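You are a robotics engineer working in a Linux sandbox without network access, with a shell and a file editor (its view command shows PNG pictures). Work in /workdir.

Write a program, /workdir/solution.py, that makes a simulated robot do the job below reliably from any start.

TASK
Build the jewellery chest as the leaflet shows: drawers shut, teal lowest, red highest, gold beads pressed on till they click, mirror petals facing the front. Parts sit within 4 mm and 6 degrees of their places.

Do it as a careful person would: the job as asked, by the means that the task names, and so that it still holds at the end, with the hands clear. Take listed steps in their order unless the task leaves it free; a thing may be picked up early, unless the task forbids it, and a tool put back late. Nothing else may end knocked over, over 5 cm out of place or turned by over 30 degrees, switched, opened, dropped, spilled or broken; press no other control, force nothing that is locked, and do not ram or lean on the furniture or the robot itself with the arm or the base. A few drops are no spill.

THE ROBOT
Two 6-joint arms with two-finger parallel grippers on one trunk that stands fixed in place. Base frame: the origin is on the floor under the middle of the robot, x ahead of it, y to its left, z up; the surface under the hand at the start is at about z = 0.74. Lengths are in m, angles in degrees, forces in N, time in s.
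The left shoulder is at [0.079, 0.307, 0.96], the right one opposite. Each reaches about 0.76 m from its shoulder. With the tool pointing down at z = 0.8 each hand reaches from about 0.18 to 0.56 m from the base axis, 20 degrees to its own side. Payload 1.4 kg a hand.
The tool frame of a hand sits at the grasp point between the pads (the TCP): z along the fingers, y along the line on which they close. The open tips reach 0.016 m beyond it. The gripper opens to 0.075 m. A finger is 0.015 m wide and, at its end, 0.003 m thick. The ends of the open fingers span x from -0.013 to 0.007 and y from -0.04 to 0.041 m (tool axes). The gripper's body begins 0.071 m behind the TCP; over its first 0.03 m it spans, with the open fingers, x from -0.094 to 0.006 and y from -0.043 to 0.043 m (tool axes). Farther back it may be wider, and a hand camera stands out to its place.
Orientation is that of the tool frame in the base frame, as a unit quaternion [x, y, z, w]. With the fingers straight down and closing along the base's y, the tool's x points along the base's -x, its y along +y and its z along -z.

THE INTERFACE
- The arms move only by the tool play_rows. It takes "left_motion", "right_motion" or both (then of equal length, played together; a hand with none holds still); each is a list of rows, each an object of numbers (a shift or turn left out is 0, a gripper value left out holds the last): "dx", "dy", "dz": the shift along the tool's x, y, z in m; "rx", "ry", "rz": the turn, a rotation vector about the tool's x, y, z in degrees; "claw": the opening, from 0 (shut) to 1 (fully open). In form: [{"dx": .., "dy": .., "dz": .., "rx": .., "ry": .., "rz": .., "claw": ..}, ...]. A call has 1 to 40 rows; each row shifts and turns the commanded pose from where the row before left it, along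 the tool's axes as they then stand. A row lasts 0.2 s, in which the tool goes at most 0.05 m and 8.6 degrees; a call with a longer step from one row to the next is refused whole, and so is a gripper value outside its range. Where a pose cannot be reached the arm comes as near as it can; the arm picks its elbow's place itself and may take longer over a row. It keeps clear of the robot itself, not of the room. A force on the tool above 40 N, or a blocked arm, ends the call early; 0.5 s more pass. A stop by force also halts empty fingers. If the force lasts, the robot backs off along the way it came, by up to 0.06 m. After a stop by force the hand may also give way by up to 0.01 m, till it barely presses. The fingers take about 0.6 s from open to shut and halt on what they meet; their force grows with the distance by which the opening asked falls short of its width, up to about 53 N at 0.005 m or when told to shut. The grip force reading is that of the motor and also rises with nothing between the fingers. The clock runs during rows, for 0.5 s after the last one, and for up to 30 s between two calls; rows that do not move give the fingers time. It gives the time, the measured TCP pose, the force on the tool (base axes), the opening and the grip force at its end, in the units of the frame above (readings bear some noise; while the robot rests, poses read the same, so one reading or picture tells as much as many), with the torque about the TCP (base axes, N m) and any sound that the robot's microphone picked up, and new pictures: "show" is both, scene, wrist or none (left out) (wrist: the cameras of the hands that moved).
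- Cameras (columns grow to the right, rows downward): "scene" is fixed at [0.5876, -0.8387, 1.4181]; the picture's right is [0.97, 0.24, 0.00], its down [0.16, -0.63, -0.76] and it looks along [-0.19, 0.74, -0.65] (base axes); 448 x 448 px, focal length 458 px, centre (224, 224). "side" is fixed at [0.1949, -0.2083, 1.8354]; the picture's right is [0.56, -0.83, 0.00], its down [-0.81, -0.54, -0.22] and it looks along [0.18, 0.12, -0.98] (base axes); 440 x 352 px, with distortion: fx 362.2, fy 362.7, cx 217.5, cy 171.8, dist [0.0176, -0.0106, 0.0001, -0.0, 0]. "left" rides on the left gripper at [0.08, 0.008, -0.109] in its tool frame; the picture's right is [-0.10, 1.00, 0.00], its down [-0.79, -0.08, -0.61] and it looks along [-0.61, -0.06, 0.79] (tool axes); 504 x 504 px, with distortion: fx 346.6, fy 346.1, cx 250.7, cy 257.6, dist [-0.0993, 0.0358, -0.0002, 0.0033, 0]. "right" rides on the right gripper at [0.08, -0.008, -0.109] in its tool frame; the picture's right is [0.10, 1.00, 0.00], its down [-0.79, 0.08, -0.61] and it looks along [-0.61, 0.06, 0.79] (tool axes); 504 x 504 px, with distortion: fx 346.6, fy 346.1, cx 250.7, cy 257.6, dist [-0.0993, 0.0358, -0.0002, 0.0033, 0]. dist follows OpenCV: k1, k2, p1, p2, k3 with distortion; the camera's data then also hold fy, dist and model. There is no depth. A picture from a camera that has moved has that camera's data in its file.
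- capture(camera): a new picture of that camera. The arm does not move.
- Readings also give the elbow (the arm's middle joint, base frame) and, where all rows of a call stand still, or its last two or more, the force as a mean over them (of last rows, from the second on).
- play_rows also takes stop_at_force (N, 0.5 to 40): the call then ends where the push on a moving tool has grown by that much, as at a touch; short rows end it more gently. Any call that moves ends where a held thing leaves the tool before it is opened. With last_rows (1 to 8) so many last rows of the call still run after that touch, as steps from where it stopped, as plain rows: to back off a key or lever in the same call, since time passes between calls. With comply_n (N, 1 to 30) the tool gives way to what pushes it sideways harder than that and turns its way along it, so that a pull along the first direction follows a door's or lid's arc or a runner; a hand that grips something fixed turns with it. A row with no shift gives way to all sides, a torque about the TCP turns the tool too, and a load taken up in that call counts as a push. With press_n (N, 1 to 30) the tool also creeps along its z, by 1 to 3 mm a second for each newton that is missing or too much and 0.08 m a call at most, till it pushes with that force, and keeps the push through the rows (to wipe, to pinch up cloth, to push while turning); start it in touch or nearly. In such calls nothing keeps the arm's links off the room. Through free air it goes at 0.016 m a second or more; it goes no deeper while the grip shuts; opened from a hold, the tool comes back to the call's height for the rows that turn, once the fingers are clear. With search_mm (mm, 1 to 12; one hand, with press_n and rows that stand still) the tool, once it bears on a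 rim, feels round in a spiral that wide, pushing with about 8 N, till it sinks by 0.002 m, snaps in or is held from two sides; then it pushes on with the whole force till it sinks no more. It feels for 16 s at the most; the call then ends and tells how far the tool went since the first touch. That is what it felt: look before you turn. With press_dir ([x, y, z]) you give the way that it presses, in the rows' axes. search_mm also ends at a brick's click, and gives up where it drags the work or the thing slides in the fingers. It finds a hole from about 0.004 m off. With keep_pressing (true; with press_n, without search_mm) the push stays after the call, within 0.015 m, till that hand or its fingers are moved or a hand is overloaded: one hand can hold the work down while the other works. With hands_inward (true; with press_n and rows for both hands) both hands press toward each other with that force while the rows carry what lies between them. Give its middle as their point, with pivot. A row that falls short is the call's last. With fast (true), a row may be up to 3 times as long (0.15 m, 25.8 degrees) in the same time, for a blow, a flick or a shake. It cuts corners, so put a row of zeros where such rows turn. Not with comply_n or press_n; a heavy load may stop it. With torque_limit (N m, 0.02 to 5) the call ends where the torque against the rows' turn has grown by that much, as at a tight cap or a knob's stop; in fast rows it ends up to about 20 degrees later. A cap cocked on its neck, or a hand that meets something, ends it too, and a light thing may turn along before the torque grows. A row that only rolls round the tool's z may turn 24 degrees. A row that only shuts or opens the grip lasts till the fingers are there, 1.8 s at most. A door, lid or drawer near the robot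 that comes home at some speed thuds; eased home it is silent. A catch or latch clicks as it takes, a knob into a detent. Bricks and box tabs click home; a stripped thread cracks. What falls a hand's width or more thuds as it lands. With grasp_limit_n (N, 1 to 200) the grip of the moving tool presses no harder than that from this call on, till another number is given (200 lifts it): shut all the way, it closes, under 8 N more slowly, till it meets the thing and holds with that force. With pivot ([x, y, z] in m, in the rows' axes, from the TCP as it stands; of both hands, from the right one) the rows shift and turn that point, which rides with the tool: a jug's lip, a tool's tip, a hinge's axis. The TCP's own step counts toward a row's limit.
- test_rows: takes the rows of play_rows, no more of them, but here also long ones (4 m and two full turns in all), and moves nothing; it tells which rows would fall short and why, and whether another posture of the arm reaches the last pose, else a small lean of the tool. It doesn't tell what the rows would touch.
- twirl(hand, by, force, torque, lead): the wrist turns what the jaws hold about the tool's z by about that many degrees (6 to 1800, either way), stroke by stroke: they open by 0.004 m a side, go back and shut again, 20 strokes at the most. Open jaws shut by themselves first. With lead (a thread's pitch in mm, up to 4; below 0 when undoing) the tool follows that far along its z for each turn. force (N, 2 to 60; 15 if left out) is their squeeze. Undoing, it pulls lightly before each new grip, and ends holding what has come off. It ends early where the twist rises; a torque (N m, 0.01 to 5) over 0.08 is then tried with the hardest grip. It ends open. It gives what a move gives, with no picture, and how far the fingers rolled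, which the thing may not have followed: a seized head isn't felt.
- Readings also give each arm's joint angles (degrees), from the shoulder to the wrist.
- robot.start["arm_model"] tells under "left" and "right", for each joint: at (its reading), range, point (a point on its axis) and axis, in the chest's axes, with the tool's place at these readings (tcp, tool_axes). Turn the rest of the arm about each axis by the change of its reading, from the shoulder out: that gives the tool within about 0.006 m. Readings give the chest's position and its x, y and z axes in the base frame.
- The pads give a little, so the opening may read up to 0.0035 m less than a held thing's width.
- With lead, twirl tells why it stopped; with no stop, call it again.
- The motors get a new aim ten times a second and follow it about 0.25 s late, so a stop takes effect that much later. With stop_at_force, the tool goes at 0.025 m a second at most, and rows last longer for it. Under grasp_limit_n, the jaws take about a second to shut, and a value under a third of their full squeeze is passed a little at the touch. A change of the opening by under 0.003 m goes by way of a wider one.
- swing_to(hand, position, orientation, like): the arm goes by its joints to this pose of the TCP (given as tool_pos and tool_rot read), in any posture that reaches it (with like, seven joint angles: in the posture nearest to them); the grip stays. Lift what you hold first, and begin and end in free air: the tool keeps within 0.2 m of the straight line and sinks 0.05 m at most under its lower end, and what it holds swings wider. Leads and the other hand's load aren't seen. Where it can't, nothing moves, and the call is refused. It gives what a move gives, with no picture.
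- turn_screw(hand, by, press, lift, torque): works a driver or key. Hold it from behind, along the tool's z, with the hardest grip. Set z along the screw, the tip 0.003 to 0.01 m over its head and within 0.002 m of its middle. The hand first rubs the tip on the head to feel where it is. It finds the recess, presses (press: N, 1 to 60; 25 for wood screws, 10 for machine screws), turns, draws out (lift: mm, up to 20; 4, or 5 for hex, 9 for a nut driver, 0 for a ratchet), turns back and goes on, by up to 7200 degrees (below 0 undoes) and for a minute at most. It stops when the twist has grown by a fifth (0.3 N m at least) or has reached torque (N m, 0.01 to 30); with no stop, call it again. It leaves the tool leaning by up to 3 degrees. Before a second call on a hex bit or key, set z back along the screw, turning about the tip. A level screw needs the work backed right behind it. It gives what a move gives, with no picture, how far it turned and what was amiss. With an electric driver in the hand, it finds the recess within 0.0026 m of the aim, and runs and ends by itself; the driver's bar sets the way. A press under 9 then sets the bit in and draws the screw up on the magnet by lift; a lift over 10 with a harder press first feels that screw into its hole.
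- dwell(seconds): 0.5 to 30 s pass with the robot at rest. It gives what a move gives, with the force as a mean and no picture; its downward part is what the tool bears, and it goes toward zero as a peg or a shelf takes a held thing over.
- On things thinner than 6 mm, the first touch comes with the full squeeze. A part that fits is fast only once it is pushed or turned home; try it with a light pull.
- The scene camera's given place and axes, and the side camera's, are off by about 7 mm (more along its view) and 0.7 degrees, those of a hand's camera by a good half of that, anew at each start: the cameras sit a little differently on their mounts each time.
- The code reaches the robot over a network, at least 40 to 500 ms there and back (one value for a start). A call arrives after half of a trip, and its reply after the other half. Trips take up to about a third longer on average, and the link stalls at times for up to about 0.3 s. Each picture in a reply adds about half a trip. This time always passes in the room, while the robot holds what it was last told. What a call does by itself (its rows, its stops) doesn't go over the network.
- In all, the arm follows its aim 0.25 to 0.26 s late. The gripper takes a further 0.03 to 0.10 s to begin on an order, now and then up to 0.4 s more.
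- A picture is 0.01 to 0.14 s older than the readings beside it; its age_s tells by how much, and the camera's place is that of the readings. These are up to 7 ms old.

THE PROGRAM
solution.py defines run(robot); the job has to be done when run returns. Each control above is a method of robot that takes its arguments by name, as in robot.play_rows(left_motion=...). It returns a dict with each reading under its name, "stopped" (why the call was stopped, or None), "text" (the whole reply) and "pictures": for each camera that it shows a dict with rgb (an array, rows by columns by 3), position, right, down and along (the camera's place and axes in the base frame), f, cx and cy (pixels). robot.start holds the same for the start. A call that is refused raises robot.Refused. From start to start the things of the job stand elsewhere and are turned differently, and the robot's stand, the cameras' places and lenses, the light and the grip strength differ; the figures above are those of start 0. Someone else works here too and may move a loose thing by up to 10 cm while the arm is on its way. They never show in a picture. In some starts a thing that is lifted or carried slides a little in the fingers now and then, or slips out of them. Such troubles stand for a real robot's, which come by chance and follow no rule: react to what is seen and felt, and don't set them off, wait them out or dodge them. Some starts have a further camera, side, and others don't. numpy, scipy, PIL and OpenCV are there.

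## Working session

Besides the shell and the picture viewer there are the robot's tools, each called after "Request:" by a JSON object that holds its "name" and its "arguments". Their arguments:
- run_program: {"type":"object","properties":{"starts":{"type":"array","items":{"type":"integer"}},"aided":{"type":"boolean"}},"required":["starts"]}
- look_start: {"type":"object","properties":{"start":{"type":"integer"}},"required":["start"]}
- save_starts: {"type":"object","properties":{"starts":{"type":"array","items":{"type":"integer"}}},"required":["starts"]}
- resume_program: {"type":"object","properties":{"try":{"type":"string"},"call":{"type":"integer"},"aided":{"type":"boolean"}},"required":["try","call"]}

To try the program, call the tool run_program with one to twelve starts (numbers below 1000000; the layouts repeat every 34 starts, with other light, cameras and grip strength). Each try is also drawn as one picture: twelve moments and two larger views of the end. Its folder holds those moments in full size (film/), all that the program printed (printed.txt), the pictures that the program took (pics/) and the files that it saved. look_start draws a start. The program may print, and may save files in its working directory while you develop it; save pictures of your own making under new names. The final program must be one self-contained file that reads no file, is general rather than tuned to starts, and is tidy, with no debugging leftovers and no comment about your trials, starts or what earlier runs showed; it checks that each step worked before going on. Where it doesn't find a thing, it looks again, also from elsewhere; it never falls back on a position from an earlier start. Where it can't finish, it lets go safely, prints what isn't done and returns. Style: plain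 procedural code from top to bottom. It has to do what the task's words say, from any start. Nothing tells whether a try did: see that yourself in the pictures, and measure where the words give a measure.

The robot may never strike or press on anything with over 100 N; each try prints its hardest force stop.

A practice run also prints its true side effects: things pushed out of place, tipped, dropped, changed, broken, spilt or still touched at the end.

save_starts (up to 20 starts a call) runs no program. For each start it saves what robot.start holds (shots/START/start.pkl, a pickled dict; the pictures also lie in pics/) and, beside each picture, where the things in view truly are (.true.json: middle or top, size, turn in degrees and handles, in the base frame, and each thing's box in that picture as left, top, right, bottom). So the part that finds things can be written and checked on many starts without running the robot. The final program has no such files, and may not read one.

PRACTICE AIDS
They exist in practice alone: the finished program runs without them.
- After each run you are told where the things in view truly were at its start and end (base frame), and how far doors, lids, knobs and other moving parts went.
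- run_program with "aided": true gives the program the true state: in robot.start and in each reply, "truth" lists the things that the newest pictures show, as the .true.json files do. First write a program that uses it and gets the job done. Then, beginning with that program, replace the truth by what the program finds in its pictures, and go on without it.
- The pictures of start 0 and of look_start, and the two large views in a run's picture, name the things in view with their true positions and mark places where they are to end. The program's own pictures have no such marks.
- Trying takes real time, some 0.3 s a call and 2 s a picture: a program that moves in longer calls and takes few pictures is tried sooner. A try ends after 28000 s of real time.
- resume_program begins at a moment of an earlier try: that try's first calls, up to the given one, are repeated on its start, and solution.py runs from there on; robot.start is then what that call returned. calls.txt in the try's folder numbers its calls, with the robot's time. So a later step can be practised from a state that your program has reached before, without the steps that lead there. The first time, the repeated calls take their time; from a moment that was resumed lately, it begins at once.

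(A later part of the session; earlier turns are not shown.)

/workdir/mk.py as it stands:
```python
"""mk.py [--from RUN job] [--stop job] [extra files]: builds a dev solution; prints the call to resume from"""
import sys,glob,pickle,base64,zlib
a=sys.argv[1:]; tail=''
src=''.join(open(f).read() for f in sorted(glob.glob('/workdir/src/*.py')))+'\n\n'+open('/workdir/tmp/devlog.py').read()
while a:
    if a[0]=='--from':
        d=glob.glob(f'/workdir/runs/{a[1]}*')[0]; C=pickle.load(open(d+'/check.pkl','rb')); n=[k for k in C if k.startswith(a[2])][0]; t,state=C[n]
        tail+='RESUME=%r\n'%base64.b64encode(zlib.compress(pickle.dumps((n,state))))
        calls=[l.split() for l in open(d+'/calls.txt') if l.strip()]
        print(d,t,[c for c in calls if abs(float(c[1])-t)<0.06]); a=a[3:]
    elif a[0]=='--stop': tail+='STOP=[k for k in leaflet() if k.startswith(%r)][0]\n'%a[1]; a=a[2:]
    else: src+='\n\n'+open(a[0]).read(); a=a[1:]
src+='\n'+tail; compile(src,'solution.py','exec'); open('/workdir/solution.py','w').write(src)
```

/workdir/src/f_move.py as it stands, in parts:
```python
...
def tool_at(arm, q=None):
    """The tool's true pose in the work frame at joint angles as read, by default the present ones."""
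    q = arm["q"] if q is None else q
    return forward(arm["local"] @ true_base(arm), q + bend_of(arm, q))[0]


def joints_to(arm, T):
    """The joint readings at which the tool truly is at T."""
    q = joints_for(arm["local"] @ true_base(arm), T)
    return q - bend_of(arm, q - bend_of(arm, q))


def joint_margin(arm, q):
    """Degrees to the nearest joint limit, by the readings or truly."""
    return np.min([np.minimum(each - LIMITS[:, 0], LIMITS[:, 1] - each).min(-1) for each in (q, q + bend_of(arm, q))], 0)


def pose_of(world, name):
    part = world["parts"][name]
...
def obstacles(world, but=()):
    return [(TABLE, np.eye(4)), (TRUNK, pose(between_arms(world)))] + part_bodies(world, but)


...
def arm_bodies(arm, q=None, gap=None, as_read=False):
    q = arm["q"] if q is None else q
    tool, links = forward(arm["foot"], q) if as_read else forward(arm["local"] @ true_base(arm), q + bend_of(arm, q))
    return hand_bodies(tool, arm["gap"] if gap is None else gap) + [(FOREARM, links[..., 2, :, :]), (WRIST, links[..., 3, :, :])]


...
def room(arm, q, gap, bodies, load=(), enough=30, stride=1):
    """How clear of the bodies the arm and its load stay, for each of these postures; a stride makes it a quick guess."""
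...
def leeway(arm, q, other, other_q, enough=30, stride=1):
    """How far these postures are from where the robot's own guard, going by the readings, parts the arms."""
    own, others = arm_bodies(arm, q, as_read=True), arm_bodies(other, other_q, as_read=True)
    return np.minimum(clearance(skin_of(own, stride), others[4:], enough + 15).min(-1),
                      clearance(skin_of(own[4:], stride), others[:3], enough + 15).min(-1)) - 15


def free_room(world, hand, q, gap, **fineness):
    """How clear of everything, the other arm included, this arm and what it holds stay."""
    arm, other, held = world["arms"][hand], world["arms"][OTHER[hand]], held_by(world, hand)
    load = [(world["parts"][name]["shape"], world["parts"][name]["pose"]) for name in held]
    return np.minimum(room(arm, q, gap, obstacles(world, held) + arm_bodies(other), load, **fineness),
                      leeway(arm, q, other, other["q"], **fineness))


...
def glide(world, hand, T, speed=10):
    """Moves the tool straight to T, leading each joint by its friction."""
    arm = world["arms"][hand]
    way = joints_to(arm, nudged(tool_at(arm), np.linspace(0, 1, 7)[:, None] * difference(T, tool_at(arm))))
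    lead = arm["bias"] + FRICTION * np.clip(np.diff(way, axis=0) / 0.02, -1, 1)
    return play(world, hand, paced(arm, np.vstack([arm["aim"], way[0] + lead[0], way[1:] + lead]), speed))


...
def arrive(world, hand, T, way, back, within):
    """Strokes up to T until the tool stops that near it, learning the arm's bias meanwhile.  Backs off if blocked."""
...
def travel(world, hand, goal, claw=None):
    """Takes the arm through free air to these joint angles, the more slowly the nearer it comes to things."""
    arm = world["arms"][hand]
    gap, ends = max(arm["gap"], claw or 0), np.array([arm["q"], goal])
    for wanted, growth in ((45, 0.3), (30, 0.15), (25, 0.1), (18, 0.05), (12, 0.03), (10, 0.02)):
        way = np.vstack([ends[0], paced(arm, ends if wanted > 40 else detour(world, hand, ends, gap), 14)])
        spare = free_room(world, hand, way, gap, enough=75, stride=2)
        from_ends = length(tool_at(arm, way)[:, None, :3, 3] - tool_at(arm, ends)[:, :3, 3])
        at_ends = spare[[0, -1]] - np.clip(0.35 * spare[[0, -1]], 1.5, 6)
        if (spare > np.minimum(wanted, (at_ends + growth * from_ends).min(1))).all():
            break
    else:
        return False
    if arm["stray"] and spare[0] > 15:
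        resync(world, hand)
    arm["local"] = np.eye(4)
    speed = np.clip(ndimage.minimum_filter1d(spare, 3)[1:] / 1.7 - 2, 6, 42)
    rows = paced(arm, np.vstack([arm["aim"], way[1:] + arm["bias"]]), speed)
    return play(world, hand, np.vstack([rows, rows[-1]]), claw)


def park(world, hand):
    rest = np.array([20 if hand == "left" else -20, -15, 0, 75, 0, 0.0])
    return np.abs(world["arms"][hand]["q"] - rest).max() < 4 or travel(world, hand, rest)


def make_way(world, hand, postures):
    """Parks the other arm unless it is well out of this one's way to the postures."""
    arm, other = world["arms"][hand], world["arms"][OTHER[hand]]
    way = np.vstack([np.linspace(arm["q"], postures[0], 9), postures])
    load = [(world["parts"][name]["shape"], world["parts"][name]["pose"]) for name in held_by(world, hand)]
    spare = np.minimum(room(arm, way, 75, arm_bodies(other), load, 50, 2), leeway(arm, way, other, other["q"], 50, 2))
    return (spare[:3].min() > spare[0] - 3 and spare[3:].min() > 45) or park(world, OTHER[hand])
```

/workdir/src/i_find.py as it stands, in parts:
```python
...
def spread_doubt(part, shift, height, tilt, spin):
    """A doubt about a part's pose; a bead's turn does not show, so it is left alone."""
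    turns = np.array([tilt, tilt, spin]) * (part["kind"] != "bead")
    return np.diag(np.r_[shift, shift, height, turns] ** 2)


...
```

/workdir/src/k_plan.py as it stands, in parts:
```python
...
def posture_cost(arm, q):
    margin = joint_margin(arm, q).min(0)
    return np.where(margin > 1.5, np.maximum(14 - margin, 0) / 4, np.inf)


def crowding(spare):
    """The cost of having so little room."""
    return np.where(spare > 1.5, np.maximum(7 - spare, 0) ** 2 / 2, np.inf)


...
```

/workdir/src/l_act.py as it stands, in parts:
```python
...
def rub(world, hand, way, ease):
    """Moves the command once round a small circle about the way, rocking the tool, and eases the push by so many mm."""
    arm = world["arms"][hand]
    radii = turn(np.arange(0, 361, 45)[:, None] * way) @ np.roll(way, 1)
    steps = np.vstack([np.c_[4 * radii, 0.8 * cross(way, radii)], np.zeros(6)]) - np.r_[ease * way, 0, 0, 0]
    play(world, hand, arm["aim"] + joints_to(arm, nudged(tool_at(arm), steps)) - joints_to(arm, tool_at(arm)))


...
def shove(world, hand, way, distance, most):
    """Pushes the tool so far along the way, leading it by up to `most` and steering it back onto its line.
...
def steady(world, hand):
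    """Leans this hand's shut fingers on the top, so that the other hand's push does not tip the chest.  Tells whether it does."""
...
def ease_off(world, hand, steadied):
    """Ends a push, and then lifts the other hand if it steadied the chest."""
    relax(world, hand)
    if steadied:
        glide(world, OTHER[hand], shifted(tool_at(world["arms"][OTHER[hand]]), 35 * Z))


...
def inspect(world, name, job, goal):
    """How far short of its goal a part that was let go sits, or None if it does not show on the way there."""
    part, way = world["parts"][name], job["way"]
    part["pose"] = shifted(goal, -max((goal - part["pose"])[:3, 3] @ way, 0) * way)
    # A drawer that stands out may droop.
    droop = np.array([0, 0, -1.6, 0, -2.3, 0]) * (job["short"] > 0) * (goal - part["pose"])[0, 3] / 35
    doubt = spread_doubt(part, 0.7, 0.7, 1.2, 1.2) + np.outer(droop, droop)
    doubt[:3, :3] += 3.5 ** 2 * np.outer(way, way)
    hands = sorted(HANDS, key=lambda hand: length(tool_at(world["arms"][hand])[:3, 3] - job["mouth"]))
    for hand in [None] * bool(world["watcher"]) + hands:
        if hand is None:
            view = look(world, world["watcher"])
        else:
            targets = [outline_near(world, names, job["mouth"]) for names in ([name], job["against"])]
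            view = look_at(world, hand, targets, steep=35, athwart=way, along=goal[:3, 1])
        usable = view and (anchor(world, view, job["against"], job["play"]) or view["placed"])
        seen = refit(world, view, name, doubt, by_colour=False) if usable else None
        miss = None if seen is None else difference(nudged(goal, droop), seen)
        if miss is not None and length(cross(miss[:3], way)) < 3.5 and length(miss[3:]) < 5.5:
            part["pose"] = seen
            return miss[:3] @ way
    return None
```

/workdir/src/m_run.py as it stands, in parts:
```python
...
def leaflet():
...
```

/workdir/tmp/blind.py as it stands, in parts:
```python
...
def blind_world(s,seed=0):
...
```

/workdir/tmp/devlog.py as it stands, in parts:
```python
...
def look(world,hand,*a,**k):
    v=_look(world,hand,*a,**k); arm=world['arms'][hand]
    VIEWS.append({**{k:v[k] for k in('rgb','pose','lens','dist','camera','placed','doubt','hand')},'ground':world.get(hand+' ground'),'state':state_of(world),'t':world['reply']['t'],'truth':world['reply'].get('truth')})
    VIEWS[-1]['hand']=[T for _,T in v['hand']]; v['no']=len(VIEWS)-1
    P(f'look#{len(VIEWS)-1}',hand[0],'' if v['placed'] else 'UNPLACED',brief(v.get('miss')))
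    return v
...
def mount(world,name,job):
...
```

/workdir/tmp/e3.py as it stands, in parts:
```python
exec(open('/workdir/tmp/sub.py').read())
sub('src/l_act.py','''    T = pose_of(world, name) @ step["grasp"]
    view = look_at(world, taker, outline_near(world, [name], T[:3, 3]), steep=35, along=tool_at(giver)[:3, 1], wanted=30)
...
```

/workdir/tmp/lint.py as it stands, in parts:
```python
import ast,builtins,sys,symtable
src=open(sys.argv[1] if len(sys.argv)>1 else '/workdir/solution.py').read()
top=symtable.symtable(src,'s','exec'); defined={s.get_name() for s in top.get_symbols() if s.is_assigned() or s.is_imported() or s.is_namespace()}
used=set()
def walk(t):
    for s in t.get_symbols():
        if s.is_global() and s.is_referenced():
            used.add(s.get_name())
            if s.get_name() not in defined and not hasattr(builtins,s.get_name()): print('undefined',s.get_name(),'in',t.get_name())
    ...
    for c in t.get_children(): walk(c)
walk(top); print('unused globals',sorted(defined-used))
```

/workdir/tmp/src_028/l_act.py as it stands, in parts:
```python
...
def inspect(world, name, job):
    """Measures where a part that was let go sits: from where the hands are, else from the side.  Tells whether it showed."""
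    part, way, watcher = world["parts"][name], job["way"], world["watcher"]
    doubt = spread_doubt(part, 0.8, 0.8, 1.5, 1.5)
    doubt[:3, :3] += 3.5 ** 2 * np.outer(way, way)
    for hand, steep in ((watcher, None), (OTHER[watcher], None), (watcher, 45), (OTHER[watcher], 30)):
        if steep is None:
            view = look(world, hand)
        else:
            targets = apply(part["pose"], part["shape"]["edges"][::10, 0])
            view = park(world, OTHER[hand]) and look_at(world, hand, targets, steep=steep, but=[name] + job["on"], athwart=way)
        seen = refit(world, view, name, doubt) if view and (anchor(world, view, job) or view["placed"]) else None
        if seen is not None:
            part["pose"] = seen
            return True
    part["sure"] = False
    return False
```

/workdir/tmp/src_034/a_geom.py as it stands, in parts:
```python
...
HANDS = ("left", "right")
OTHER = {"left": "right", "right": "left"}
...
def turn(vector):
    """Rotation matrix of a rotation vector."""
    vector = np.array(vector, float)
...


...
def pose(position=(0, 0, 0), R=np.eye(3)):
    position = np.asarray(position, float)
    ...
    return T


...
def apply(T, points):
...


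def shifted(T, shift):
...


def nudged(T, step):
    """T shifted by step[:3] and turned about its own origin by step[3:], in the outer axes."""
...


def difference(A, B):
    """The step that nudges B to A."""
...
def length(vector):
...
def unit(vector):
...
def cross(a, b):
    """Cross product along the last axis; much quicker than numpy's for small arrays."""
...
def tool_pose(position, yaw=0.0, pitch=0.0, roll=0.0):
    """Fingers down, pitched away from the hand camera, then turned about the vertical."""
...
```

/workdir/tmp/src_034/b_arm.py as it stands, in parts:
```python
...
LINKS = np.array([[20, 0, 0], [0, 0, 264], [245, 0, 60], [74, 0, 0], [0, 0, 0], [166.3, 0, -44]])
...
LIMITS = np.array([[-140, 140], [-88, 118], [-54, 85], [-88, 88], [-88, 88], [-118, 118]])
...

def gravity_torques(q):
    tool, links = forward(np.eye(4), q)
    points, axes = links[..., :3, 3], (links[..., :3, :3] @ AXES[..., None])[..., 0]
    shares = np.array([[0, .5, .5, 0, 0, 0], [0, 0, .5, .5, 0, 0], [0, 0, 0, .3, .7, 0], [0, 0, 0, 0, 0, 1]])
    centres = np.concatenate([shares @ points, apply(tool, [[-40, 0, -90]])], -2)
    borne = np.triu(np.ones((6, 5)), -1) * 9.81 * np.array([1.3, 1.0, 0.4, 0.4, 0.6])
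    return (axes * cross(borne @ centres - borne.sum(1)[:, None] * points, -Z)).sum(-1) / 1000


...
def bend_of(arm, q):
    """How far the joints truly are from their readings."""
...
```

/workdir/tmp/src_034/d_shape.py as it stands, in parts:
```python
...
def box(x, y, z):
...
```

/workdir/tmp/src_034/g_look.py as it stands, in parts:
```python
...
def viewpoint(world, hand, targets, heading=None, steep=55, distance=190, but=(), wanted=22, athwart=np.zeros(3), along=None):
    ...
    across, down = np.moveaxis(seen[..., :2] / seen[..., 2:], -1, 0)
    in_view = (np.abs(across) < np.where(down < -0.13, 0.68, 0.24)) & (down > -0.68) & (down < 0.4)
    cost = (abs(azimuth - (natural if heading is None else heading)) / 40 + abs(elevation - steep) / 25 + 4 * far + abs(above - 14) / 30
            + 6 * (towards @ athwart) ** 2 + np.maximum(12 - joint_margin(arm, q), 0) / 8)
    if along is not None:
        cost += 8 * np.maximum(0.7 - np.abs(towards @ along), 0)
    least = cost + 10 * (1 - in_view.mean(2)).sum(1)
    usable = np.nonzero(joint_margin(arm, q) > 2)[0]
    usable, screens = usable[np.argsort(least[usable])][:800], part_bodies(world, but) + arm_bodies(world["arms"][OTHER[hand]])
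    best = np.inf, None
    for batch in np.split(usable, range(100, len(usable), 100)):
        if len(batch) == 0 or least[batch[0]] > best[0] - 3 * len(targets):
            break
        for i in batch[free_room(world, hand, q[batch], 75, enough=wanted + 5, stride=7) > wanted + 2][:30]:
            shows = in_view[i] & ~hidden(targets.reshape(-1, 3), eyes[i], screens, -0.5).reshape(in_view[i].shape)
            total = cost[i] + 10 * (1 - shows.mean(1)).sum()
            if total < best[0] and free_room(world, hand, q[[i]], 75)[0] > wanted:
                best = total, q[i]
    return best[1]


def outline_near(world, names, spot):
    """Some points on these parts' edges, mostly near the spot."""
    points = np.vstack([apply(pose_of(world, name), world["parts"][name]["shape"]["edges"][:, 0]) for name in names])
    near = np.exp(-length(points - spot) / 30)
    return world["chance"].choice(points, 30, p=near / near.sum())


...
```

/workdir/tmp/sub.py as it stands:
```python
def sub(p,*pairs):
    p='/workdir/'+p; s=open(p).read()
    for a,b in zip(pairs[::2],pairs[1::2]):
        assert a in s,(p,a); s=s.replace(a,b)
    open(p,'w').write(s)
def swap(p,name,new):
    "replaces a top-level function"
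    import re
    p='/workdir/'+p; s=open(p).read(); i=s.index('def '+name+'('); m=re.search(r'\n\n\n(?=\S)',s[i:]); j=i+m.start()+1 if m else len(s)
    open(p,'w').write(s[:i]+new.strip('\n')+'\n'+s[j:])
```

```bash
cd /workdir && cp -r src tmp/src_035 && cat > tmp/e1.py <<'EOF'
exec(open('/workdir/tmp/sub.py').read())
sub('src/b_arm.py','def gravity_torques(q):','''def reach_of(q):
    """How far the wrist is from the first joint's axis.  Near that axis the arm moves erratically."""
    dips = np.radians(np.cumsum(q[..., 1:4], -1))
    return LINKS[0, 0] + np.cos(dips) @ LINKS[1:4, 0] + np.sin(dips) @ LINKS[1:4, 2]


def gravity_torques(q):''')
swap('src/f_move.py','joint_margin','''
def joint_margin(arm, q):
    """Degrees to the nearest joint limit, by the readings or truly, or to a wrist too near the first axis."""
    margins = [np.minimum(each - LIMITS[:, 0], LIMITS[:, 1] - each).min(-1) for each in (q, q + bend_of(arm, q))]
    return np.min(margins + [(reach_of(q) - 110) / 5], 0)
''')
sub('src/f_move.py','''    return np.minimum(room(arm, q, gap, obstacles(world, held) + arm_bodies(other), load, **fineness),
                      leeway(arm, q, other, other["q"], **fineness))''','''    return np.min([room(arm, q, gap, obstacles(world, held) + arm_bodies(other), load, **fineness),
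                   leeway(arm, q, other, other["q"], **fineness), reach_of(q) - 100], 0)''',
'((45, 0.3), (30, 0.15), (25, 0.1), (18, 0.05), (12, 0.03), (10, 0.02))','((45, 0.3), (30, 0.15), (25, 0.1), (18, 0.05), (12, 0.03), (10, 0.02), (8, 0.01), (8, 0.01))')
swap('src/l_act.py','press','''
def pressing_pose(world, name, job, short):
    """The hand that best presses a part home from so far short, and the pose at which that ends."""
    way, bodies, (spot, gap) = job["way"], obstacles(world, [name]), job["push"]
    yaw, pitch = (each.ravel() for each in np.meshgrid(np.arange(-45, 46, 15), np.arange(0, 91, 5)))
    R = turn(yaw[:, None] * Z) @ turn(pitch[:, None] * -Y) @ tool_pose((0, 0, 0))[:3, :3]
    tips = apply(pose(R=R), box((-5, 6.3), (-gap / 2 - 1, gap / 2 + 1), (16,)))
    foremost = R @ (0.5, 0, 16)
    foremost += ((tips @ way).max(1) - foremost @ way)[:, None] * way
    T, best = pose(apply(job["goal"], spot) - foremost, R), (np.inf, None, None)
    for hand, arm in world["arms"].items():
        q = joints_to(arm, np.stack([T, shifted(T, -short * way), shifted(T, -(short + 28) * way)]))
        cost = posture_cost(arm, q) + np.where(R[:, :, 2] @ way > 0.6, 6 * (1 - R[:, :, 2] @ way), np.inf) + np.abs(yaw) / 15
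        for i in [i for i in np.argsort(cost)[:40] if cost[i] < np.inf]:
            total = cost[i] + crowding(room(arm, q[:, i], gap, bodies).min())
            if total < best[0]:
                best = total, hand, T[i]
    return best[1:]


def press(world, name, job):
    """Pushes a part that has entered its place the rest of the way, with the fingertips on a spot of it."""
    part, way, (spot, gap) = world["parts"][name], job["way"], job["push"]
    rest = apply(job["goal"], spot) - apply(part["pose"], spot)
    short, droop = (job["goal"] - part["pose"])[:3, 3] @ way, rest[2] * (rest[2] > 2.5)
    hand, T = pressing_pose(world, name, job, short)
    if hand is None:
        return False
    arm, ready, world["watcher"] = world["arms"][hand], shifted(T, -(short + 17) * way), None
    q = joints_to(arm, np.stack([ready, T]))
    if not (make_way(world, hand, q) and travel(world, hand, q[0], gap)):
        return False
    arrive(world, hand, ready, way, 6, 2)
    look(world, hand)
    if arrive(world, hand, shifted(ready, 12 * way - droop * Z), way, 8, 1.5):
        steadied = job["tips"] and steady(world, OTHER[hand])
        if droop:
            # A drawer that droops jams unless its front is lifted on the way.
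            shove(world, hand, unit(way + 0.4 * Z), 2.7 * droop, job["most"])
        for _ in range(3):
            shove(world, hand, way, (T - tool_at(arm))[:3, 3] @ way + 3 + 3 * job["snaps"], job["most"])
            left = (T - tool_at(arm))[:3, 3] @ way
            if left < 4:
                break
            rub(world, hand, way, 0)
        part["pose"] = shifted(job["goal"], -np.clip(left, 1, max(short, 1)) * way)
        ease_off(world, hand, steadied)
    glide(world, hand, shifted(tool_at(arm), -min(35, short + 20) * way))
    return True
''')
sub('src/l_act.py','''    droop = np.array([0, 0, -1.6, 0, -2.3, 0]) * (job["short"] > 0) * (goal - part["pose"])[0, 3] / 35
    doubt = spread_doubt(part, 0.7, 0.7, 1.2, 1.2) + np.outer(droop, droop)
''','''    droop, out = unit(np.array([0, 0, -0.72, 0, -1, 0])), (job["short"] > 0) * (goal - part["pose"])[0, 3]
    doubt = spread_doubt(part, 0.7, 0.7, 1.2, 1.2) + (out / 9) ** 2 * np.outer(droop, droop)
''','''        miss = None if seen is None else difference(nudged(goal, droop), seen)
        if miss is not None and length(cross(miss[:3], way)) < 3.5 and length(miss[3:]) < 5.5:
            part["pose"] = seen
            return miss[:3] @ way
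''','''        if seen is not None:
            miss = difference(seen, goal)
            miss -= np.clip(miss @ droop, 0, out / 3.5) * droop
            if length(cross(miss[:3], way)) < 3.5 and length(miss[3:]) < 5.5:
                part["pose"] = seen
                return -miss[:3] @ way
''')
EOF
python tmp/e1.py && cat src/a_geom.py | sed -n 1,80p
```

```text
import numpy as np
import cv2
from scipy import ndimage
from scipy.spatial import ConvexHull
from scipy.spatial.transform import Rotation

# Lengths are in mm, angles in degrees, poses are 4 x 4 matrices.  The work frame is that of the
# project board: the origin lies on its surface under the middle of the plinth's jig, x points
# away from the robot and z up.

HANDS = ("left", "right")
OTHER = {"left": "right", "right": "left"}
X, Y, Z = np.eye(3)


# ---------------------------------------------------------------- poses (single or stacked)

def turn(vector):
    """Rotation matrix of a rotation vector."""
    vector = np.array(vector, float)
    return Rotation.from_rotvec(vector.reshape(-1, 3), degrees=True).as_matrix().reshape(vector.shape + (3,))


def turn_of(R):
    """Rotation vector of a rotation matrix."""
    return Rotation.from_matrix(R[..., :3, :3].reshape(-1, 3, 3)).as_rotvec(degrees=True).reshape(R.shape[:-2] + (3,))


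def pose(position=(0, 0, 0), R=np.eye(3)):
    position = np.asarray(position, float)
    T = np.zeros(np.broadcast_shapes(position.shape[:-1], R.shape[:-2]) + (4, 4))
    T[..., :3, :3], T[..., :3, 3], T[..., 3, 3] = R, position, 1
    return T


def inverse(T):
    return np.linalg.inv(T)


def apply(T, points):
    points = np.asarray(points, float)
    return points @ T[..., :3, :3].swapaxes(-1, -2) + (T[..., :3, 3] if T.ndim == 2 else T[..., None, :3, 3])


def shifted(T, shift):
    return pose(T[..., :3, 3] + shift, T[..., :3, :3])


def nudged(T, step):
    """T shifted by step[:3] and turned about its own origin by step[3:], in the outer axes."""
    step = np.asarray(step, float)
    return pose(T[..., :3, 3] + step[..., :3], turn(step[..., 3:]) @ T[..., :3, :3])


def difference(A, B):
    """The step that nudges B to A."""
    return np.concatenate([A[..., :3, 3] - B[..., :3, 3],
                           turn_of(A[..., :3, :3] @ B[..., :3, :3].swapaxes(-1, -2))], -1)


def length(vector):
    return np.linalg.norm(vector, axis=-1)


def unit(vector):
    return vector / length(vector)[..., None]


def cross(a, b):
    """Cross product along the last axis; much quicker than numpy's for small arrays."""
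    return a[..., [1, 2, 0]] * b[..., [2, 0, 1]] - a[..., [2, 0, 1]] * b[..., [1, 2, 0]]


def tool_pose(position, yaw=0.0, pitch=0.0, roll=0.0):
    """Fingers down, pitched away from the hand camera, then turned about the vertical."""
    return pose(position, turn(Z * yaw) @ turn(-Y * pitch) @ turn(X * roll) @ np.diag([-1.0, 1, -1]))


def part_pose(position, yaw=0.0):
    return pose(position, turn(Z * yaw))
```

```bash
cd /workdir && python mk.py && python tmp/lint.py | grep undefined; (OMP_NUM_THREADS=1 python tmp/blind.py 1 12 > tmp/b1.txt 2>&1 &  OMP_NUM_THREADS=1 python tmp/blind.py 27 17 > tmp/b2.txt 2>&1; wait); cat tmp/b1.txt tmp/b2.txt
```

```text
undefined RESUME in run
1 [ 453. -100.  748.] [-393.  100.  212.] robot 935s looks 85 cpu {'travel': 46, 'viewpoint': 25, 'plan': 22, 'steady': 3}
   second side panel  ok r[-24 0 95] l[24 0 95] 1s | viewpoint FAILED
   teal drawer        ok r[18 -38 34] l[-15 10 22] r[13 -38 33] 2s | look_aslant FAILED | look_aslant FAILED
12 [553. 100. 748.] [-493. -100.  212.] robot 858s looks 81 cpu {'travel': 37, 'viewpoint': 24, 'plan': 14, 'steady': 3}
   back panel         ok l[24 0 95] r[-24 0 52] l[0 1 122] 1s | look_aslant FAILED
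27 [ 453. -100.  748.] [-393.  100.  212.] robot 993s looks 86 cpu {'travel': 51, 'viewpoint': 33, 'plan': 26, 'steady': 2}
   first side panel   ok l[0 0 95] 1s | viewpoint FAILED | viewpoint FAILED
   top                ok l[18 1 28] r[-35 32 6] l[-37 -31 6] r[18 -4 29] 2s | look_aslant FAILED
   first bead         ok r[5 0 11] 2s | viewpoint FAILED | viewpoint FAILED
17 [503.   0. 748.] [-443.    0.  212.] robot 822s looks 82 cpu {'travel': 44, 'viewpoint': 31, 'plan': 14, 'steady': 4}
   teal drawer        ok l[13 38 33] 1s | viewpoint FAILED | viewpoint FAILED
   red drawer         ok r[-21 0 23] 0s | viewpoint FAILED | viewpoint FAILED
```

```bash
cd /workdir && head -12 dev.py; cat > tmp/t40.py <<'EOF'
import sys; A=sys.argv[1:]; sys.argv=['x']; __name__='x'
exec(open('/workdir/tmp/blind.py').read())
_vp=viewpoint
def viewpoint(world,hand,targets,**k):
    r=_vp(world,hand,targets,**k)
    if r is None:
        global reach_of
        old=reach_of; reach_of=lambda q:old(q)+500
        r2=_vp(world,hand,targets,**k); reach_of=old
        r3=_vp(world,hand,targets,**{**k,'wanted':18})
        print('  fail',name,hand,k.keys(),'without reach:',None if r2 is None else (r2.round(),old(r2).round()),'wanted18',r3 is not None,flush=True)
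    return r
for s in map(int,A):
    w,org=blind_world(s); print(s)
    for h in HANDS: park(w,h)
    for name,JOB in leaflet().items():
        ok=mount(w,name,JOB); w['parts'][name].update(pose=JOB['goal'],holder=None)
EOF
(OMP_NUM_THREADS=1 python tmp/t40.py 17 > tmp/b1.txt 2>&1 &  OMP_NUM_THREADS=1 python tmp/t40.py 27 > tmp/b2.txt 2>&1; wait); cat tmp/b1.txt tmp/b2.txt
```

```text
import sys,glob; sys.path.insert(0,'/workdir')
from tools import *
for _f in sorted(glob.glob('/workdir/src/*.py')): exec(compile(open(_f).read(),_f,'exec'),globals())
np.set_printoptions(suppress=True,precision=2,linewidth=200)
def rect(view,origin,u,v,nu,nv,res=.25,tick=10):
    "image with rows along -v, columns along u; nu=(min,max)"
    U,V=np.meshgrid(np.arange(nu[0],nu[1],res),np.arange(nv[1],nv[0],-res))
    P=np.array(origin,float)+U[...,None]*np.array(u)+V[...,None]*np.array(v)
    q=pixels_of(view,P).astype(np.float32)
    im=cv2.remap(view['rgb'],q[...,0],q[...,1],cv2.INTER_CUBIC)
    im=(255*(im/255.)**.75).astype(np.uint8)
    for a in range(int(np.ceil(nu[0]/tick))*tick,int(nu[1]),tick):
17
27
  fail first side panel right dict_keys(['steep', 'distance', 'wanted', 'athwart']) without reach: None wanted18 False
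  fail first side panel right dict_keys(['steep', 'distance', 'wanted', 'athwart']) without reach: None wanted18 False
  fail teal drawer right dict_keys(['steep', 'distance', 'wanted', 'athwart']) without reach: None wanted18 True
```

```bash
cd /workdir && cat > tmp/t41.py <<'EOF'
import sys; A=sys.argv[1:]; sys.argv=['x']; __name__='x'
exec(open('/workdir/tmp/blind.py').read())
import inspect as _i
s_=open('/workdir/src/g_look.py').read(); i=s_.index('def viewpoint'); j=s_.index('def outline_near')
exec(s_[i:j].replace('def viewpoint','def vp2').replace('[:800]','[:3000]').replace('return best[1]','return best,len(usable)').replace('best = total, q[i]','best = total, q[i], cost[i], shows.mean(1), far[i], azimuth[i], elevation[i]'))
_vp=viewpoint
def viewpoint(world,hand,targets,**k):
    r=_vp(world,hand,targets,**k)
    if r is None:
        t=time.time(); r2=vp2(world,hand,targets,**k)
        print('  fail',name,hand,r2,'%.1fs'%(time.time()-t),flush=True)
    return r
for s in map(int,A):
    w,org=blind_world(s); print(s)
    for h in HANDS: park(w,h)
    for name,JOB in leaflet().items():
        if name.startswith(('first side','second side','teal','red','first bead')): ok=mount(w,name,JOB)
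        w['parts'][name].update(pose=JOB['goal'],holder=None)
EOF
(OMP_NUM_THREADS=1 python tmp/t41.py 17 1 > tmp/b1.txt 2>&1 &  OMP_NUM_THREADS=1 python tmp/t41.py 27 30 > tmp/b2.txt 2>&1; wait); cat tmp/b1.txt tmp/b2.txt
```

```text
17
  fail first bead left ((np.float64(25.044970101290808), array([ -3.61, -19.83,  56.48,  17.15, -34.24,  36.07]), np.float64(12.044970101290808), array([0.13, 0.57]), np.float64(0.7856703597805835), np.float64(-59.699006596789594), np.float64(19.80994008262682)), 2831) 2.5s
  fail first bead left ((np.float64(25.634093526975693), array([-22.78,  37.84, -35.11,  77.69, -13.99,  52.03]), np.float64(13.967426860309029), array([0.37, 0.47]), np.float64(0.642212882792328), np.float64(-93.72523352699193), np.float64(48.280411536564664)), 2839) 2.7s
1
  fail first side panel right ((np.float64(13.050113687527649), array([  4.67,  48.81, -28.24,  62.29,  53.21, -86.02]), np.float64(8.38344702086098), array([0.87, 0.67]), np.float64(0.41365595969477537), np.float64(110.84503325875679), np.float64(22.479664541841164)), 3000) 1.3s
  fail first side panel right ((np.float64(12.315605663943298), array([   6.7 ,   54.74,  -31.66,   71.58,   52.3 , -100.77]), np.float64(7.648938997276631), array([0.87, 0.67]), np.float64(0.31893812887228823), np.float64(113.14051215673481), np.float64(16.962098066684355)), 3000) 1.2s
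27
  fail first side panel right ((np.float64(13.05017019609993), array([  4.49,  48.32, -27.33,  67.57,  54.2 , -80.69]), np.float64(8.383503529433264), array([0.87, 0.67]), np.float64(0.41365595969477537), np.float64(110.84910597759665), np.float64(22.479664541841164)), 3000) 1.1s
  fail first side panel right ((np.float64(12.423098408565023), array([  6.51,  54.23, -30.73,  76.86,  53.3 , -95.46]), np.float64(7.756431741898356), array([0.87, 0.67]), np.float64(0.31893812887228823), np.float64(113.14458487557468), np.float64(16.962098066684355)), 3000) 1.0s
  fail teal drawer right ((np.float64(18.5468571682547), array([ 38.04,  40.78, -36.55,  83.86, -16.38,  76.92]), np.float64(6.213523834921367), array([0.47, 0.3 ]), np.float64(0.4314499092249688), np.float64(-59.60054147352364), np.float64(55.19018074689413)), 3000) 1.8s
  fail teal drawer right ((np.float64(19.533657109183718), array([ -9.45,  25.2 ,  21.79,  51.56,  58.72, -92.52]), np.float64(11.53365710918372), array([0.77, 0.43]), np.float64(0.41892344337579407), np.float64(87.5579107755357), np.float64(9.92769730665934)), 3000) 2.2s
  fail first bead left ((np.float64(22.725099336909967), array([-17.08,  20.82,  44.37, -23.16, -48.14,  32.12]), np.float64(11.725099336909967), array([0.3, 0.6]), np.float64(0.5692973886851385), np.float64(-86.82622415545043), np.float64(5.667744138117531)), 2424) 2.7s
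  fail first bead left ((np.float64(22.2247402284167), array([-16.29,  24.14,  43.01, -26.92, -47.4 ,  30.23]), np.float64(11.558073561750032), array([0.33, 0.6 ]), np.float64(0.567886625562239), np.float64(-88.59147749599111), np.float64(3.9654965046138013)), 2353) 2.8s
30
  fail second side panel right ((np.float64(16.42923592945245), array([   4.84,   47.65,  -27.28,   73.75,   30.78, -109.67]), np.float64(10.429235929452448), array([0.73, 0.67]), np.float64(0.3452859880998035), np.float64(115.31190755208905), np.float64(27.03627060539909)), 3000) 2.1s
  fail second side panel right ((np.float64(16.484291825864915), array([ 10.78,  39.12, -32.32,  71.46,  17.3 , -71.32]), np.float64(10.150958492531583), array([0.67, 0.7 ]), np.float64(0.5008480743328712), np.float64(103.21164212863843), np.float64(48.69300804551853)), 3000) 1.9s
```

```bash
cd /workdir && python - <<'EOF'
exec(open('/workdir/tmp/sub.py').read())
sub('src/g_look.py','[:800], part_bodies','[:3000], part_bodies')
EOF
python mk.py && python tmp/lint.py | grep undefined
```

```text
undefined RESUME in run
```

Request:
{"name": "run_program", "arguments": {"starts": [129,114,119,106]}}

```text
start 129: the program ran to its end; ended at 1977 s after 811 calls; force stops 0; side effects: none; picture: runs/036_start129/film.png
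truly, at the start (base frame, m): chest side panel middle [0.48, 0.031, 0.816], turned 0.0 degrees; chest side panel middle [0.48, 0.089, 0.816], turned 0.0 degrees; chest back panel middle [0.48, 0.151, 0.816], turned 0.0 degrees; marble chest top middle [0.388, 0.29, 0.759], turned 146.0 degrees; teal chest drawer middle [0.353, -0.265, 0.765], turned -90.0 degrees; purple chest drawer middle [0.483, -0.265, 0.765], turned -90.0 degrees; red chest drawer middle [0.483, -0.395, 0.765], turned -90.0 degrees; tall crest petal middle [0.341, 0.034, 0.791], turned 0.0 degrees; short crest petal middle [0.34, 0.092, 0.779], turned 0.0 degrees; short crest petal middle [0.34, 0.15, 0.779], turned 0.0 degrees; gold drawer bead middle [0.345, -0.365, 0.755], turned -90.0 degrees; gold drawer bead middle [0.358, -0.419, 0.755], turned 100.0 degrees; gold drawer bead middle [0.345, -0.465, 0.755], turned -90.0 degrees; marble chest plinth middle [0.453, -0.1, 0.759], turned -90.0 degrees; grey project board middle [0.405, -0.1, 0.753], turned -90.0 degrees; chest leaflet middle [0.724, -0.115, 0.873], turned -92.0 degrees
truly, at the end (base frame, m): chest side panel middle [0.457, -0.06, 0.82], turned 0.0 degrees; chest side panel middle [0.457, -0.14, 0.82], turned 180.0 degrees; chest back panel middle [0.492, -0.1, 0.82], turned 90.0 degrees; marble chest top middle [0.458, -0.099, 0.889], turned -90.0 degrees; teal chest drawer middle [0.446, -0.1, 0.787], turned -90.0 degrees; purple chest drawer middle [0.446, -0.1, 0.823], turned -90.0 degrees; red chest drawer middle [0.445, -0.1, 0.859], turned -90.0 degrees; tall crest petal middle [0.474, -0.1, 0.929], turned -90.0 degrees; short crest petal middle [0.474, -0.136, 0.917], turned -89.0 degrees; short crest petal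 middle [0.475, -0.063, 0.917], turned -90.0 degrees; gold drawer bead middle [0.406, -0.1, 0.787], turned 90.0 degrees; gold drawer bead middle [0.405, -0.1, 0.859], turned -90.0 degrees; gold drawer bead middle [0.404, -0.1, 0.804], turned -83.0 degrees
Not done: second bead
The chest is built.

start 114: the program ran to its end; ended at 486 s after 207 calls; force stops 0; side effects: none; picture: runs/036_start114/film.png
truly, at the start (base frame, m): chest side panel middle [0.58, 0.231, 0.816], turned 0.0 degrees; chest side panel middle [0.58, 0.289, 0.816], turned 0.0 degrees; chest back panel middle [0.58, 0.351, 0.816], turned 0.0 degrees; marble chest top middle [0.417, 0.435, 0.759], turned -29.0 degrees; teal chest drawer middle [0.453, -0.065, 0.765], turned -90.0 degrees; purple chest drawer middle [0.583, -0.065, 0.765], turned -90.0 degrees; red chest drawer middle [0.583, -0.195, 0.765], turned -90.0 degrees; tall crest petal middle [0.441, 0.234, 0.791], turned 0.0 degrees; short crest petal middle [0.44, 0.292, 0.779], turned 0.0 degrees; short crest petal middle [0.44, 0.35, 0.779], turned 0.0 degrees; gold drawer bead middle [0.425, -0.156, 0.755], turned -14.0 degrees; gold drawer bead middle [0.445, -0.215, 0.755], turned -90.0 degrees; gold drawer bead middle [0.442, -0.277, 0.755], turned 85.0 degrees; grey project board middle [0.505, 0.1, 0.753], turned -90.0 degrees; marble chest plinth middle [0.553, 0.1, 0.759], turned -90.0 degrees
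truly, at the end (base frame, m): chest side panel middle [0.555, 0.14, 0.82], turned 1.0 degrees; chest side panel middle [0.555, 0.06, 0.82], turned 180.0 degrees; chest back panel middle [0.591, 0.1, 0.82], turned -90.0 degrees; marble chest top middle [0.409, 0.448, 0.759], turned -1.0 degrees; teal chest drawer middle [0.453, -0.065, 0.765], turned -90.0 degrees; purple chest drawer middle [0.583, -0.065, 0.765], turned -90.0 degrees; red chest drawer middle [0.583, -0.195, 0.765], turned -90.0 degrees; tall crest petal middle [0.441, 0.234, 0.791], turned 0.0 degrees; short crest petal middle [0.44, 0.292, 0.779], turned 0.0 degrees; short crest petal middle [0.44, 0.35, 0.779], turned 0.0 degrees; gold drawer bead middle [0.425, -0.156, 0.755], turned -14.0 degrees; gold drawer bead middle [0.445, -0.215, 0.755], turned -90.0 degrees; gold drawer bead middle [0.442, -0.277, 0.755], turned 85.0 degrees
Not done: top, teal drawer, purple drawer, red drawer, first bead, second bead, third bead, first short petal, second short petal, tall petal

start 119: the program ran to its end; ended at 540 s after 206 calls; force stops 0; side effects: none; picture: runs/036_start119/film.png
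truly, at the start (base frame, m): chest side panel middle [0.53, 0.131, 0.816], turned 0.0 degrees; chest side panel middle [0.53, 0.189, 0.816], turned 0.0 degrees; chest back panel middle [0.53, 0.251, 0.816], turned 0.0 degrees; marble chest top middle [0.361, 0.359, 0.759], turned -53.0 degrees; teal chest drawer middle [0.403, -0.165, 0.765], turned -90.0 degrees; purple chest drawer middle [0.533, -0.165, 0.765], turned -90.0 degrees; red chest drawer middle [0.533, -0.295, 0.765], turned -90.0 degrees; tall crest petal middle [0.391, 0.134, 0.791], turned 0.0 degrees; short crest petal middle [0.39, 0.192, 0.779], turned 0.0 degrees; short crest petal middle [0.39, 0.25, 0.779], turned 0.0 degrees; gold drawer bead middle [0.41, -0.267, 0.755], turned 120.0 degrees; gold drawer bead middle [0.395, -0.315, 0.755], turned -90.0 degrees; gold drawer bead middle [0.395, -0.365, 0.755], turned -90.0 degrees; grey project board middle [0.455, 0.0, 0.753], turned -90.0 degrees; marble chest plinth middle [0.503, 0.0, 0.759], turned -90.0 degrees
truly, at the end (base frame, m): chest side panel middle [0.505, 0.04, 0.82], turned 0.0 degrees; chest side panel middle [0.505, -0.04, 0.82], turned 180.0 degrees; chest back panel middle [0.541, 0.0, 0.82], turned -90.0 degrees; marble chest top middle [0.518, 0.397, 0.759], turned 134.0 degrees; teal chest drawer middle [0.403, -0.165, 0.765], turned -90.0 degrees; purple chest drawer middle [0.533, -0.165, 0.765], turned -90.0 degrees; red chest drawer middle [0.533, -0.295, 0.765], turned -90.0 degrees; tall crest petal middle [0.391, 0.134, 0.791], turned 0.0 degrees; short crest petal middle [0.39, 0.192, 0.779], turned 0.0 degrees; short crest petal middle [0.39, 0.25, 0.779], turned 0.0 degrees; gold drawer bead middle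 [0.41, -0.267, 0.755], turned 120.0 degrees; gold drawer bead middle [0.395, -0.315, 0.755], turned -90.0 degrees; gold drawer bead middle [0.395, -0.365, 0.755], turned -90.0 degrees
Not done: top, teal drawer, purple drawer, red drawer, first bead, second bead, third bead, first short petal, second short petal, tall petal

start 106: the program ran to its end; ended at 1481 s after 637 calls; force stops 0; side effects: chest knob on the floor; picture: runs/036_start106/film.png
truly, at the start (base frame, m): chest side panel middle [0.58, -0.019, 0.816], turned 0.0 degrees; chest side panel middle [0.58, 0.039, 0.816], turned 0.0 degrees; chest back panel middle [0.58, 0.101, 0.816], turned 0.0 degrees; marble chest top middle [0.428, 0.206, 0.759], turned 27.0 degrees; teal chest drawer middle [0.453, -0.315, 0.765], turned -90.0 degrees; purple chest drawer middle [0.583, -0.315, 0.765], turned -90.0 degrees; red chest drawer middle [0.583, -0.445, 0.765], turned -90.0 degrees; tall crest petal middle [0.441, -0.016, 0.791], turned 0.0 degrees; short crest petal middle [0.44, 0.042, 0.779], turned 0.0 degrees; short crest petal middle [0.44, 0.1, 0.779], turned 0.0 degrees; gold drawer bead middle [0.445, -0.415, 0.755], turned -90.0 degrees; gold drawer bead middle [0.445, -0.465, 0.755], turned -90.0 degrees; gold drawer bead middle [0.445, -0.515, 0.755], turned -90.0 degrees; grey project board middle [0.505, -0.15, 0.753], turned -90.0 degrees; marble chest plinth middle [0.553, -0.15, 0.759], turned -90.0 degrees
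truly, at the end (base frame, m): chest side panel middle [0.556, -0.11, 0.82], turned 0.0 degrees; chest side panel middle [0.556, -0.19, 0.82], turned -180.0 degrees; chest back panel middle [0.591, -0.15, 0.82], turned -90.0 degrees; marble chest top middle [0.557, -0.15, 0.889], turned -90.0 degrees; teal chest drawer middle [0.544, -0.15, 0.787], turned -90.0 degrees; purple chest drawer middle [0.545, -0.15, 0.823], turned -90.0 degrees; red chest drawer middle [0.545, -0.15, 0.859], turned -90.0 degrees; tall crest petal middle [0.573, -0.151, 0.929], turned -90.0 degrees; short crest petal middle [0.484, 0.017, 0.752], turned -29.0 degrees; short crest petal middle [0.573, -0.114, 0.917], turned -90.0 degrees; gold drawer bead middle [0.124, -0.316, 0.007], turned 167.0 degrees; gold drawer bead middle [0.504, -0.15, 0.787], turned 90.0 degrees; gold drawer bead middle [0.505, -0.15, 0.859], turned 90.0 degrees
Not done: second bead
Not done: first short petal
The chest is built.
```

```bash
cd /workdir; ./sm 036; W=170 ./lg 036_start114 "===== top" 60
```

```text
## 036_start106
 first_sid:51 second_si:83(hand) back_pane:146(hand2) top:121(hand2) teal_draw:91(pres) purple_dr:114(pres) red_drawe:88(pres) first_bea:72(snap2 STOP pres) second_be:119(stea rub3 THUD !seat find) third_bea:87(stea) first_sho:148(THUD !travel !put find !find) second_sh:118(take2 pk6 rub5 !peck !put) tall_peta:171(hand2 !put pk3 rub3)
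## 036_start114
 first_sid:50(pk2 rub) second_si:88(hand) back_pane:138(hand2) top:143(hand4 !grip4 !hand_over4 set_)
## 036_start119
 first_sid:53 second_si:110(hand rub) back_pane:143(hand2) top:164(hand4 !grip3 !hand_over4 set_)
## 036_start129
 first_sid:46 second_si:119(hand pk2 rub2) back_pane:153(hand2 pk4 rub3) top:154(hand3) teal_draw:192(hand2 !grip !hand_over pres) purple_dr:371(take2 pk2 rub9 pres4 !seat find) red_drawe:96(pres) first_bea:102(pk3 rub3 pres) second_be:241(rub4 stea !seat find3 !pick3) third_bea:93(stea) first_sho:53 second_sh:169(!pick2 find2 hand2) tall_peta:115(hand2 pk2 rub)
335 ===== top
335 plan top 3.1s [('left', 18, 1, 28, 0.0, -0.0, -1.0, 18), ('right', -37, 0, 6, 1.0, -0.3, 0.0, 11)]
335 > pick top
 347 look#27 l  [0 -0.4 -0.5 -0.2 -0.3 -0.1]
 347 fit 27 top [-1.5 -1.6 0.2 -0.1 -0.3 -0.1] 0.54
  351 claw left 0.00 -> 16.90
353 > hand_over top
 364 look#28 r  [-0.4 0.3 0.7 0.4 -0.1 0.2]
 364 fit 28 top [0.5 1.9 1.1 -0.1 0.2 -0.1] 0.34
 370 look#29 r  [-0.3 -0.1 -0.2 0 -0.1 0.1]
 370 fit 29 top [0.6 1.5 1.1 1.1 0.6 -0.2] 0.57
  374 claw right 0.00 -> 0.00
   377 claw right 37.00 -> 36.80
 379 < grip False 
379 < hand_over False 
379 plan top 1.2s [('left', 19, 2, 26, -0.0, -0.0, -1.0, 16), ('right', -37, 30, 6, 1.0, 0.0, 0.0, 11)]
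379 > hand_over top
 391 look#30 r  [-0.2 -0.3 0 0.1 -0.1 0]
 391 fit 30 top [-1 -0.7 -0.1 -0.4 0 -0.4] 0.52
 398 look#31 r  [0.6 -0.2 0.1 0 0 0.1]
 398 fit 31 top [1.1 0.1 0.5 0.3 0.3 0.6] 0.61
  402 claw right 0.00 -> 0.00
   404 claw right 37.00 -> 37.40
 406 < grip False 
406 < hand_over False 
406 plan top 1.4s [('left', 20, 2, 27, -0.0, -0.0, -1.0, 16), ('right', -37, 0, 6, 1.0, 0.0, 0.0, 11)]
406 > hand_over top
 418 look#32 r  [-0.5 0.6 -0.5 -0.1 -0.1 -0.1]
 418 fit 32 top [0.1 0.4 -0.3 0 0.3 0] 0.56
 425 look#33 r  [-0.4 0 0.2 0 -0.1 0]
 425 fit 33 top [-0.4 0 -0.3 2.8 1.5 0.8] 0.65
  430 claw right 0.00 -> 0.00
   432 claw right 37.00 -> 37.20
 434 < grip False 
434 < hand_over False 
434 plan top 1.1s [('left', 20, 2, 25, -0.1, -0.0, -1.0, 16), ('right', -37, 30, 6, 1.0, 0.0, 0.0, 11)]
434 > hand_over top
 446 look#34 r  [-1 0.9 -0.3 0 0 0]
 446 fit 34 top [-2.2 -8.3 -2.2 0.9 0 -1.7] 0.48
 452 look#35 r  [-1.2 0.4 -0.7 -0.1 -0.1 0.2]
 452 fit 35 top [-1.3 -1.1 0 -0.5 0.1 -0.3] 0.53
  456 claw right 0.00 -> 0.00
   458 claw right 37.00 -> 37.00
 460 < grip False 
460 < hand_over False 
460 > set_down top
  478 claw left 30.80 -> 31.00
```

```bash
cd /workdir && W=170 ./lg 036_start119 "===== top" 70
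```

```text
370 ===== top
370 plan top 2.0s [('left', 18, -30, 28, 0.0, -0.0, -1.0, 18), ('right', -37, 1, 6, 1.0, -0.3, 0.0, 11)]
370 > pick top
 382 look#29 l  [0.5 -1 -0.3 0.3 0.5 -0.1]
 382 fit 29 top [-1.8 -2.3 -0.1 0.8 -1 -0.3] 0.56
  387 claw left 0.00 -> 17.20
389 > hand_over top
 404 look#30 r  [1 0.2 0.7 0.2 0.3 0]
 404 fit 30 top [0.7 0.5 2 0.3 0.2 0.2] 0.48
 412 look#31 r  [-1.5 0.6 1 -0.1 -0.3 0]
 412 fit 31 top [-2 1.9 1.6 -2 -0.3 -0.7] 0.52
  416 claw right 0.00 -> 0.20
   419 claw right 37.00 -> 36.80
 421 < grip False 
421 < hand_over False 
421 plan top 0.4s [('left', 17, -33, 27, 0.0, -0.0, -1.0, 17), ('right', -37, 0, 6, 1.0, -0.3, 0.0, 11)]
421 > hand_over top
 434 look#32 r  [-0.6 0 0.2 0 -0.1 0]
 434 fit 32 top [3.1 0.5 -0.6 1.1 -1.4 0.8] 0.48
 443 look#33 r  [-0.8 -0.8 0.8 0.1 -0.1 0.1]
 443 fit 33 top [2.5 0.1 -0.4 1.9 0.6 0.3] 0.54
  448 claw right 0.00 -> 0.00
   451 claw right 37.00 -> 37.00
 453 < grip False 
453 < hand_over False 
453 plan top 0.3s [('left', 18, -30, 27, -0.0, 0.0, -1.0, 17), ('right', -37, 0, 6, 1.0, 0.0, 0.0, 11)]
453 > hand_over top
 469 look#34 r  [-0.7 -0.6 -0.3 0.2 0 0.1]
 469 fit 34 top [-1.6 -1.4 -0.9 0.3 0.3 0] 0.45
 477 look#35 r  [-1.1 1.2 0.3 0 -0.1 0.3]
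 477 fit 35 top [-1.5 1.4 -0.1 -1.8 0.9 -0.4] 0.44
477 < hand_over False 
477 plan top 0.5s [('left', 18, -30, 27, -0.0, 0.0, -1.0, 17), ('right', -37, -30, 6, 1.0, 0.0, 0.0, 11)]
477 > hand_over top
 498 look#36 r  [-1 -0.5 0 0.1 -0.1 0.1]
 498 fit 36 top [-1.1 -1 -1.3 0 -0.5 0.4] 0.55
 505 look#37 r  [2 -0.7 0.5 0.1 0.3 0.1]
 505 fit 37 top [0.7 -1.2 -0.4 -0.1 -0.4 -2.2] 0.69
  510 claw right 0.00 -> 0.10
   512 claw right 37.00 -> 36.90
 515 < grip False 
515 < hand_over False 
515 > set_down top
  534 claw left 31.00 -> 30.90
```

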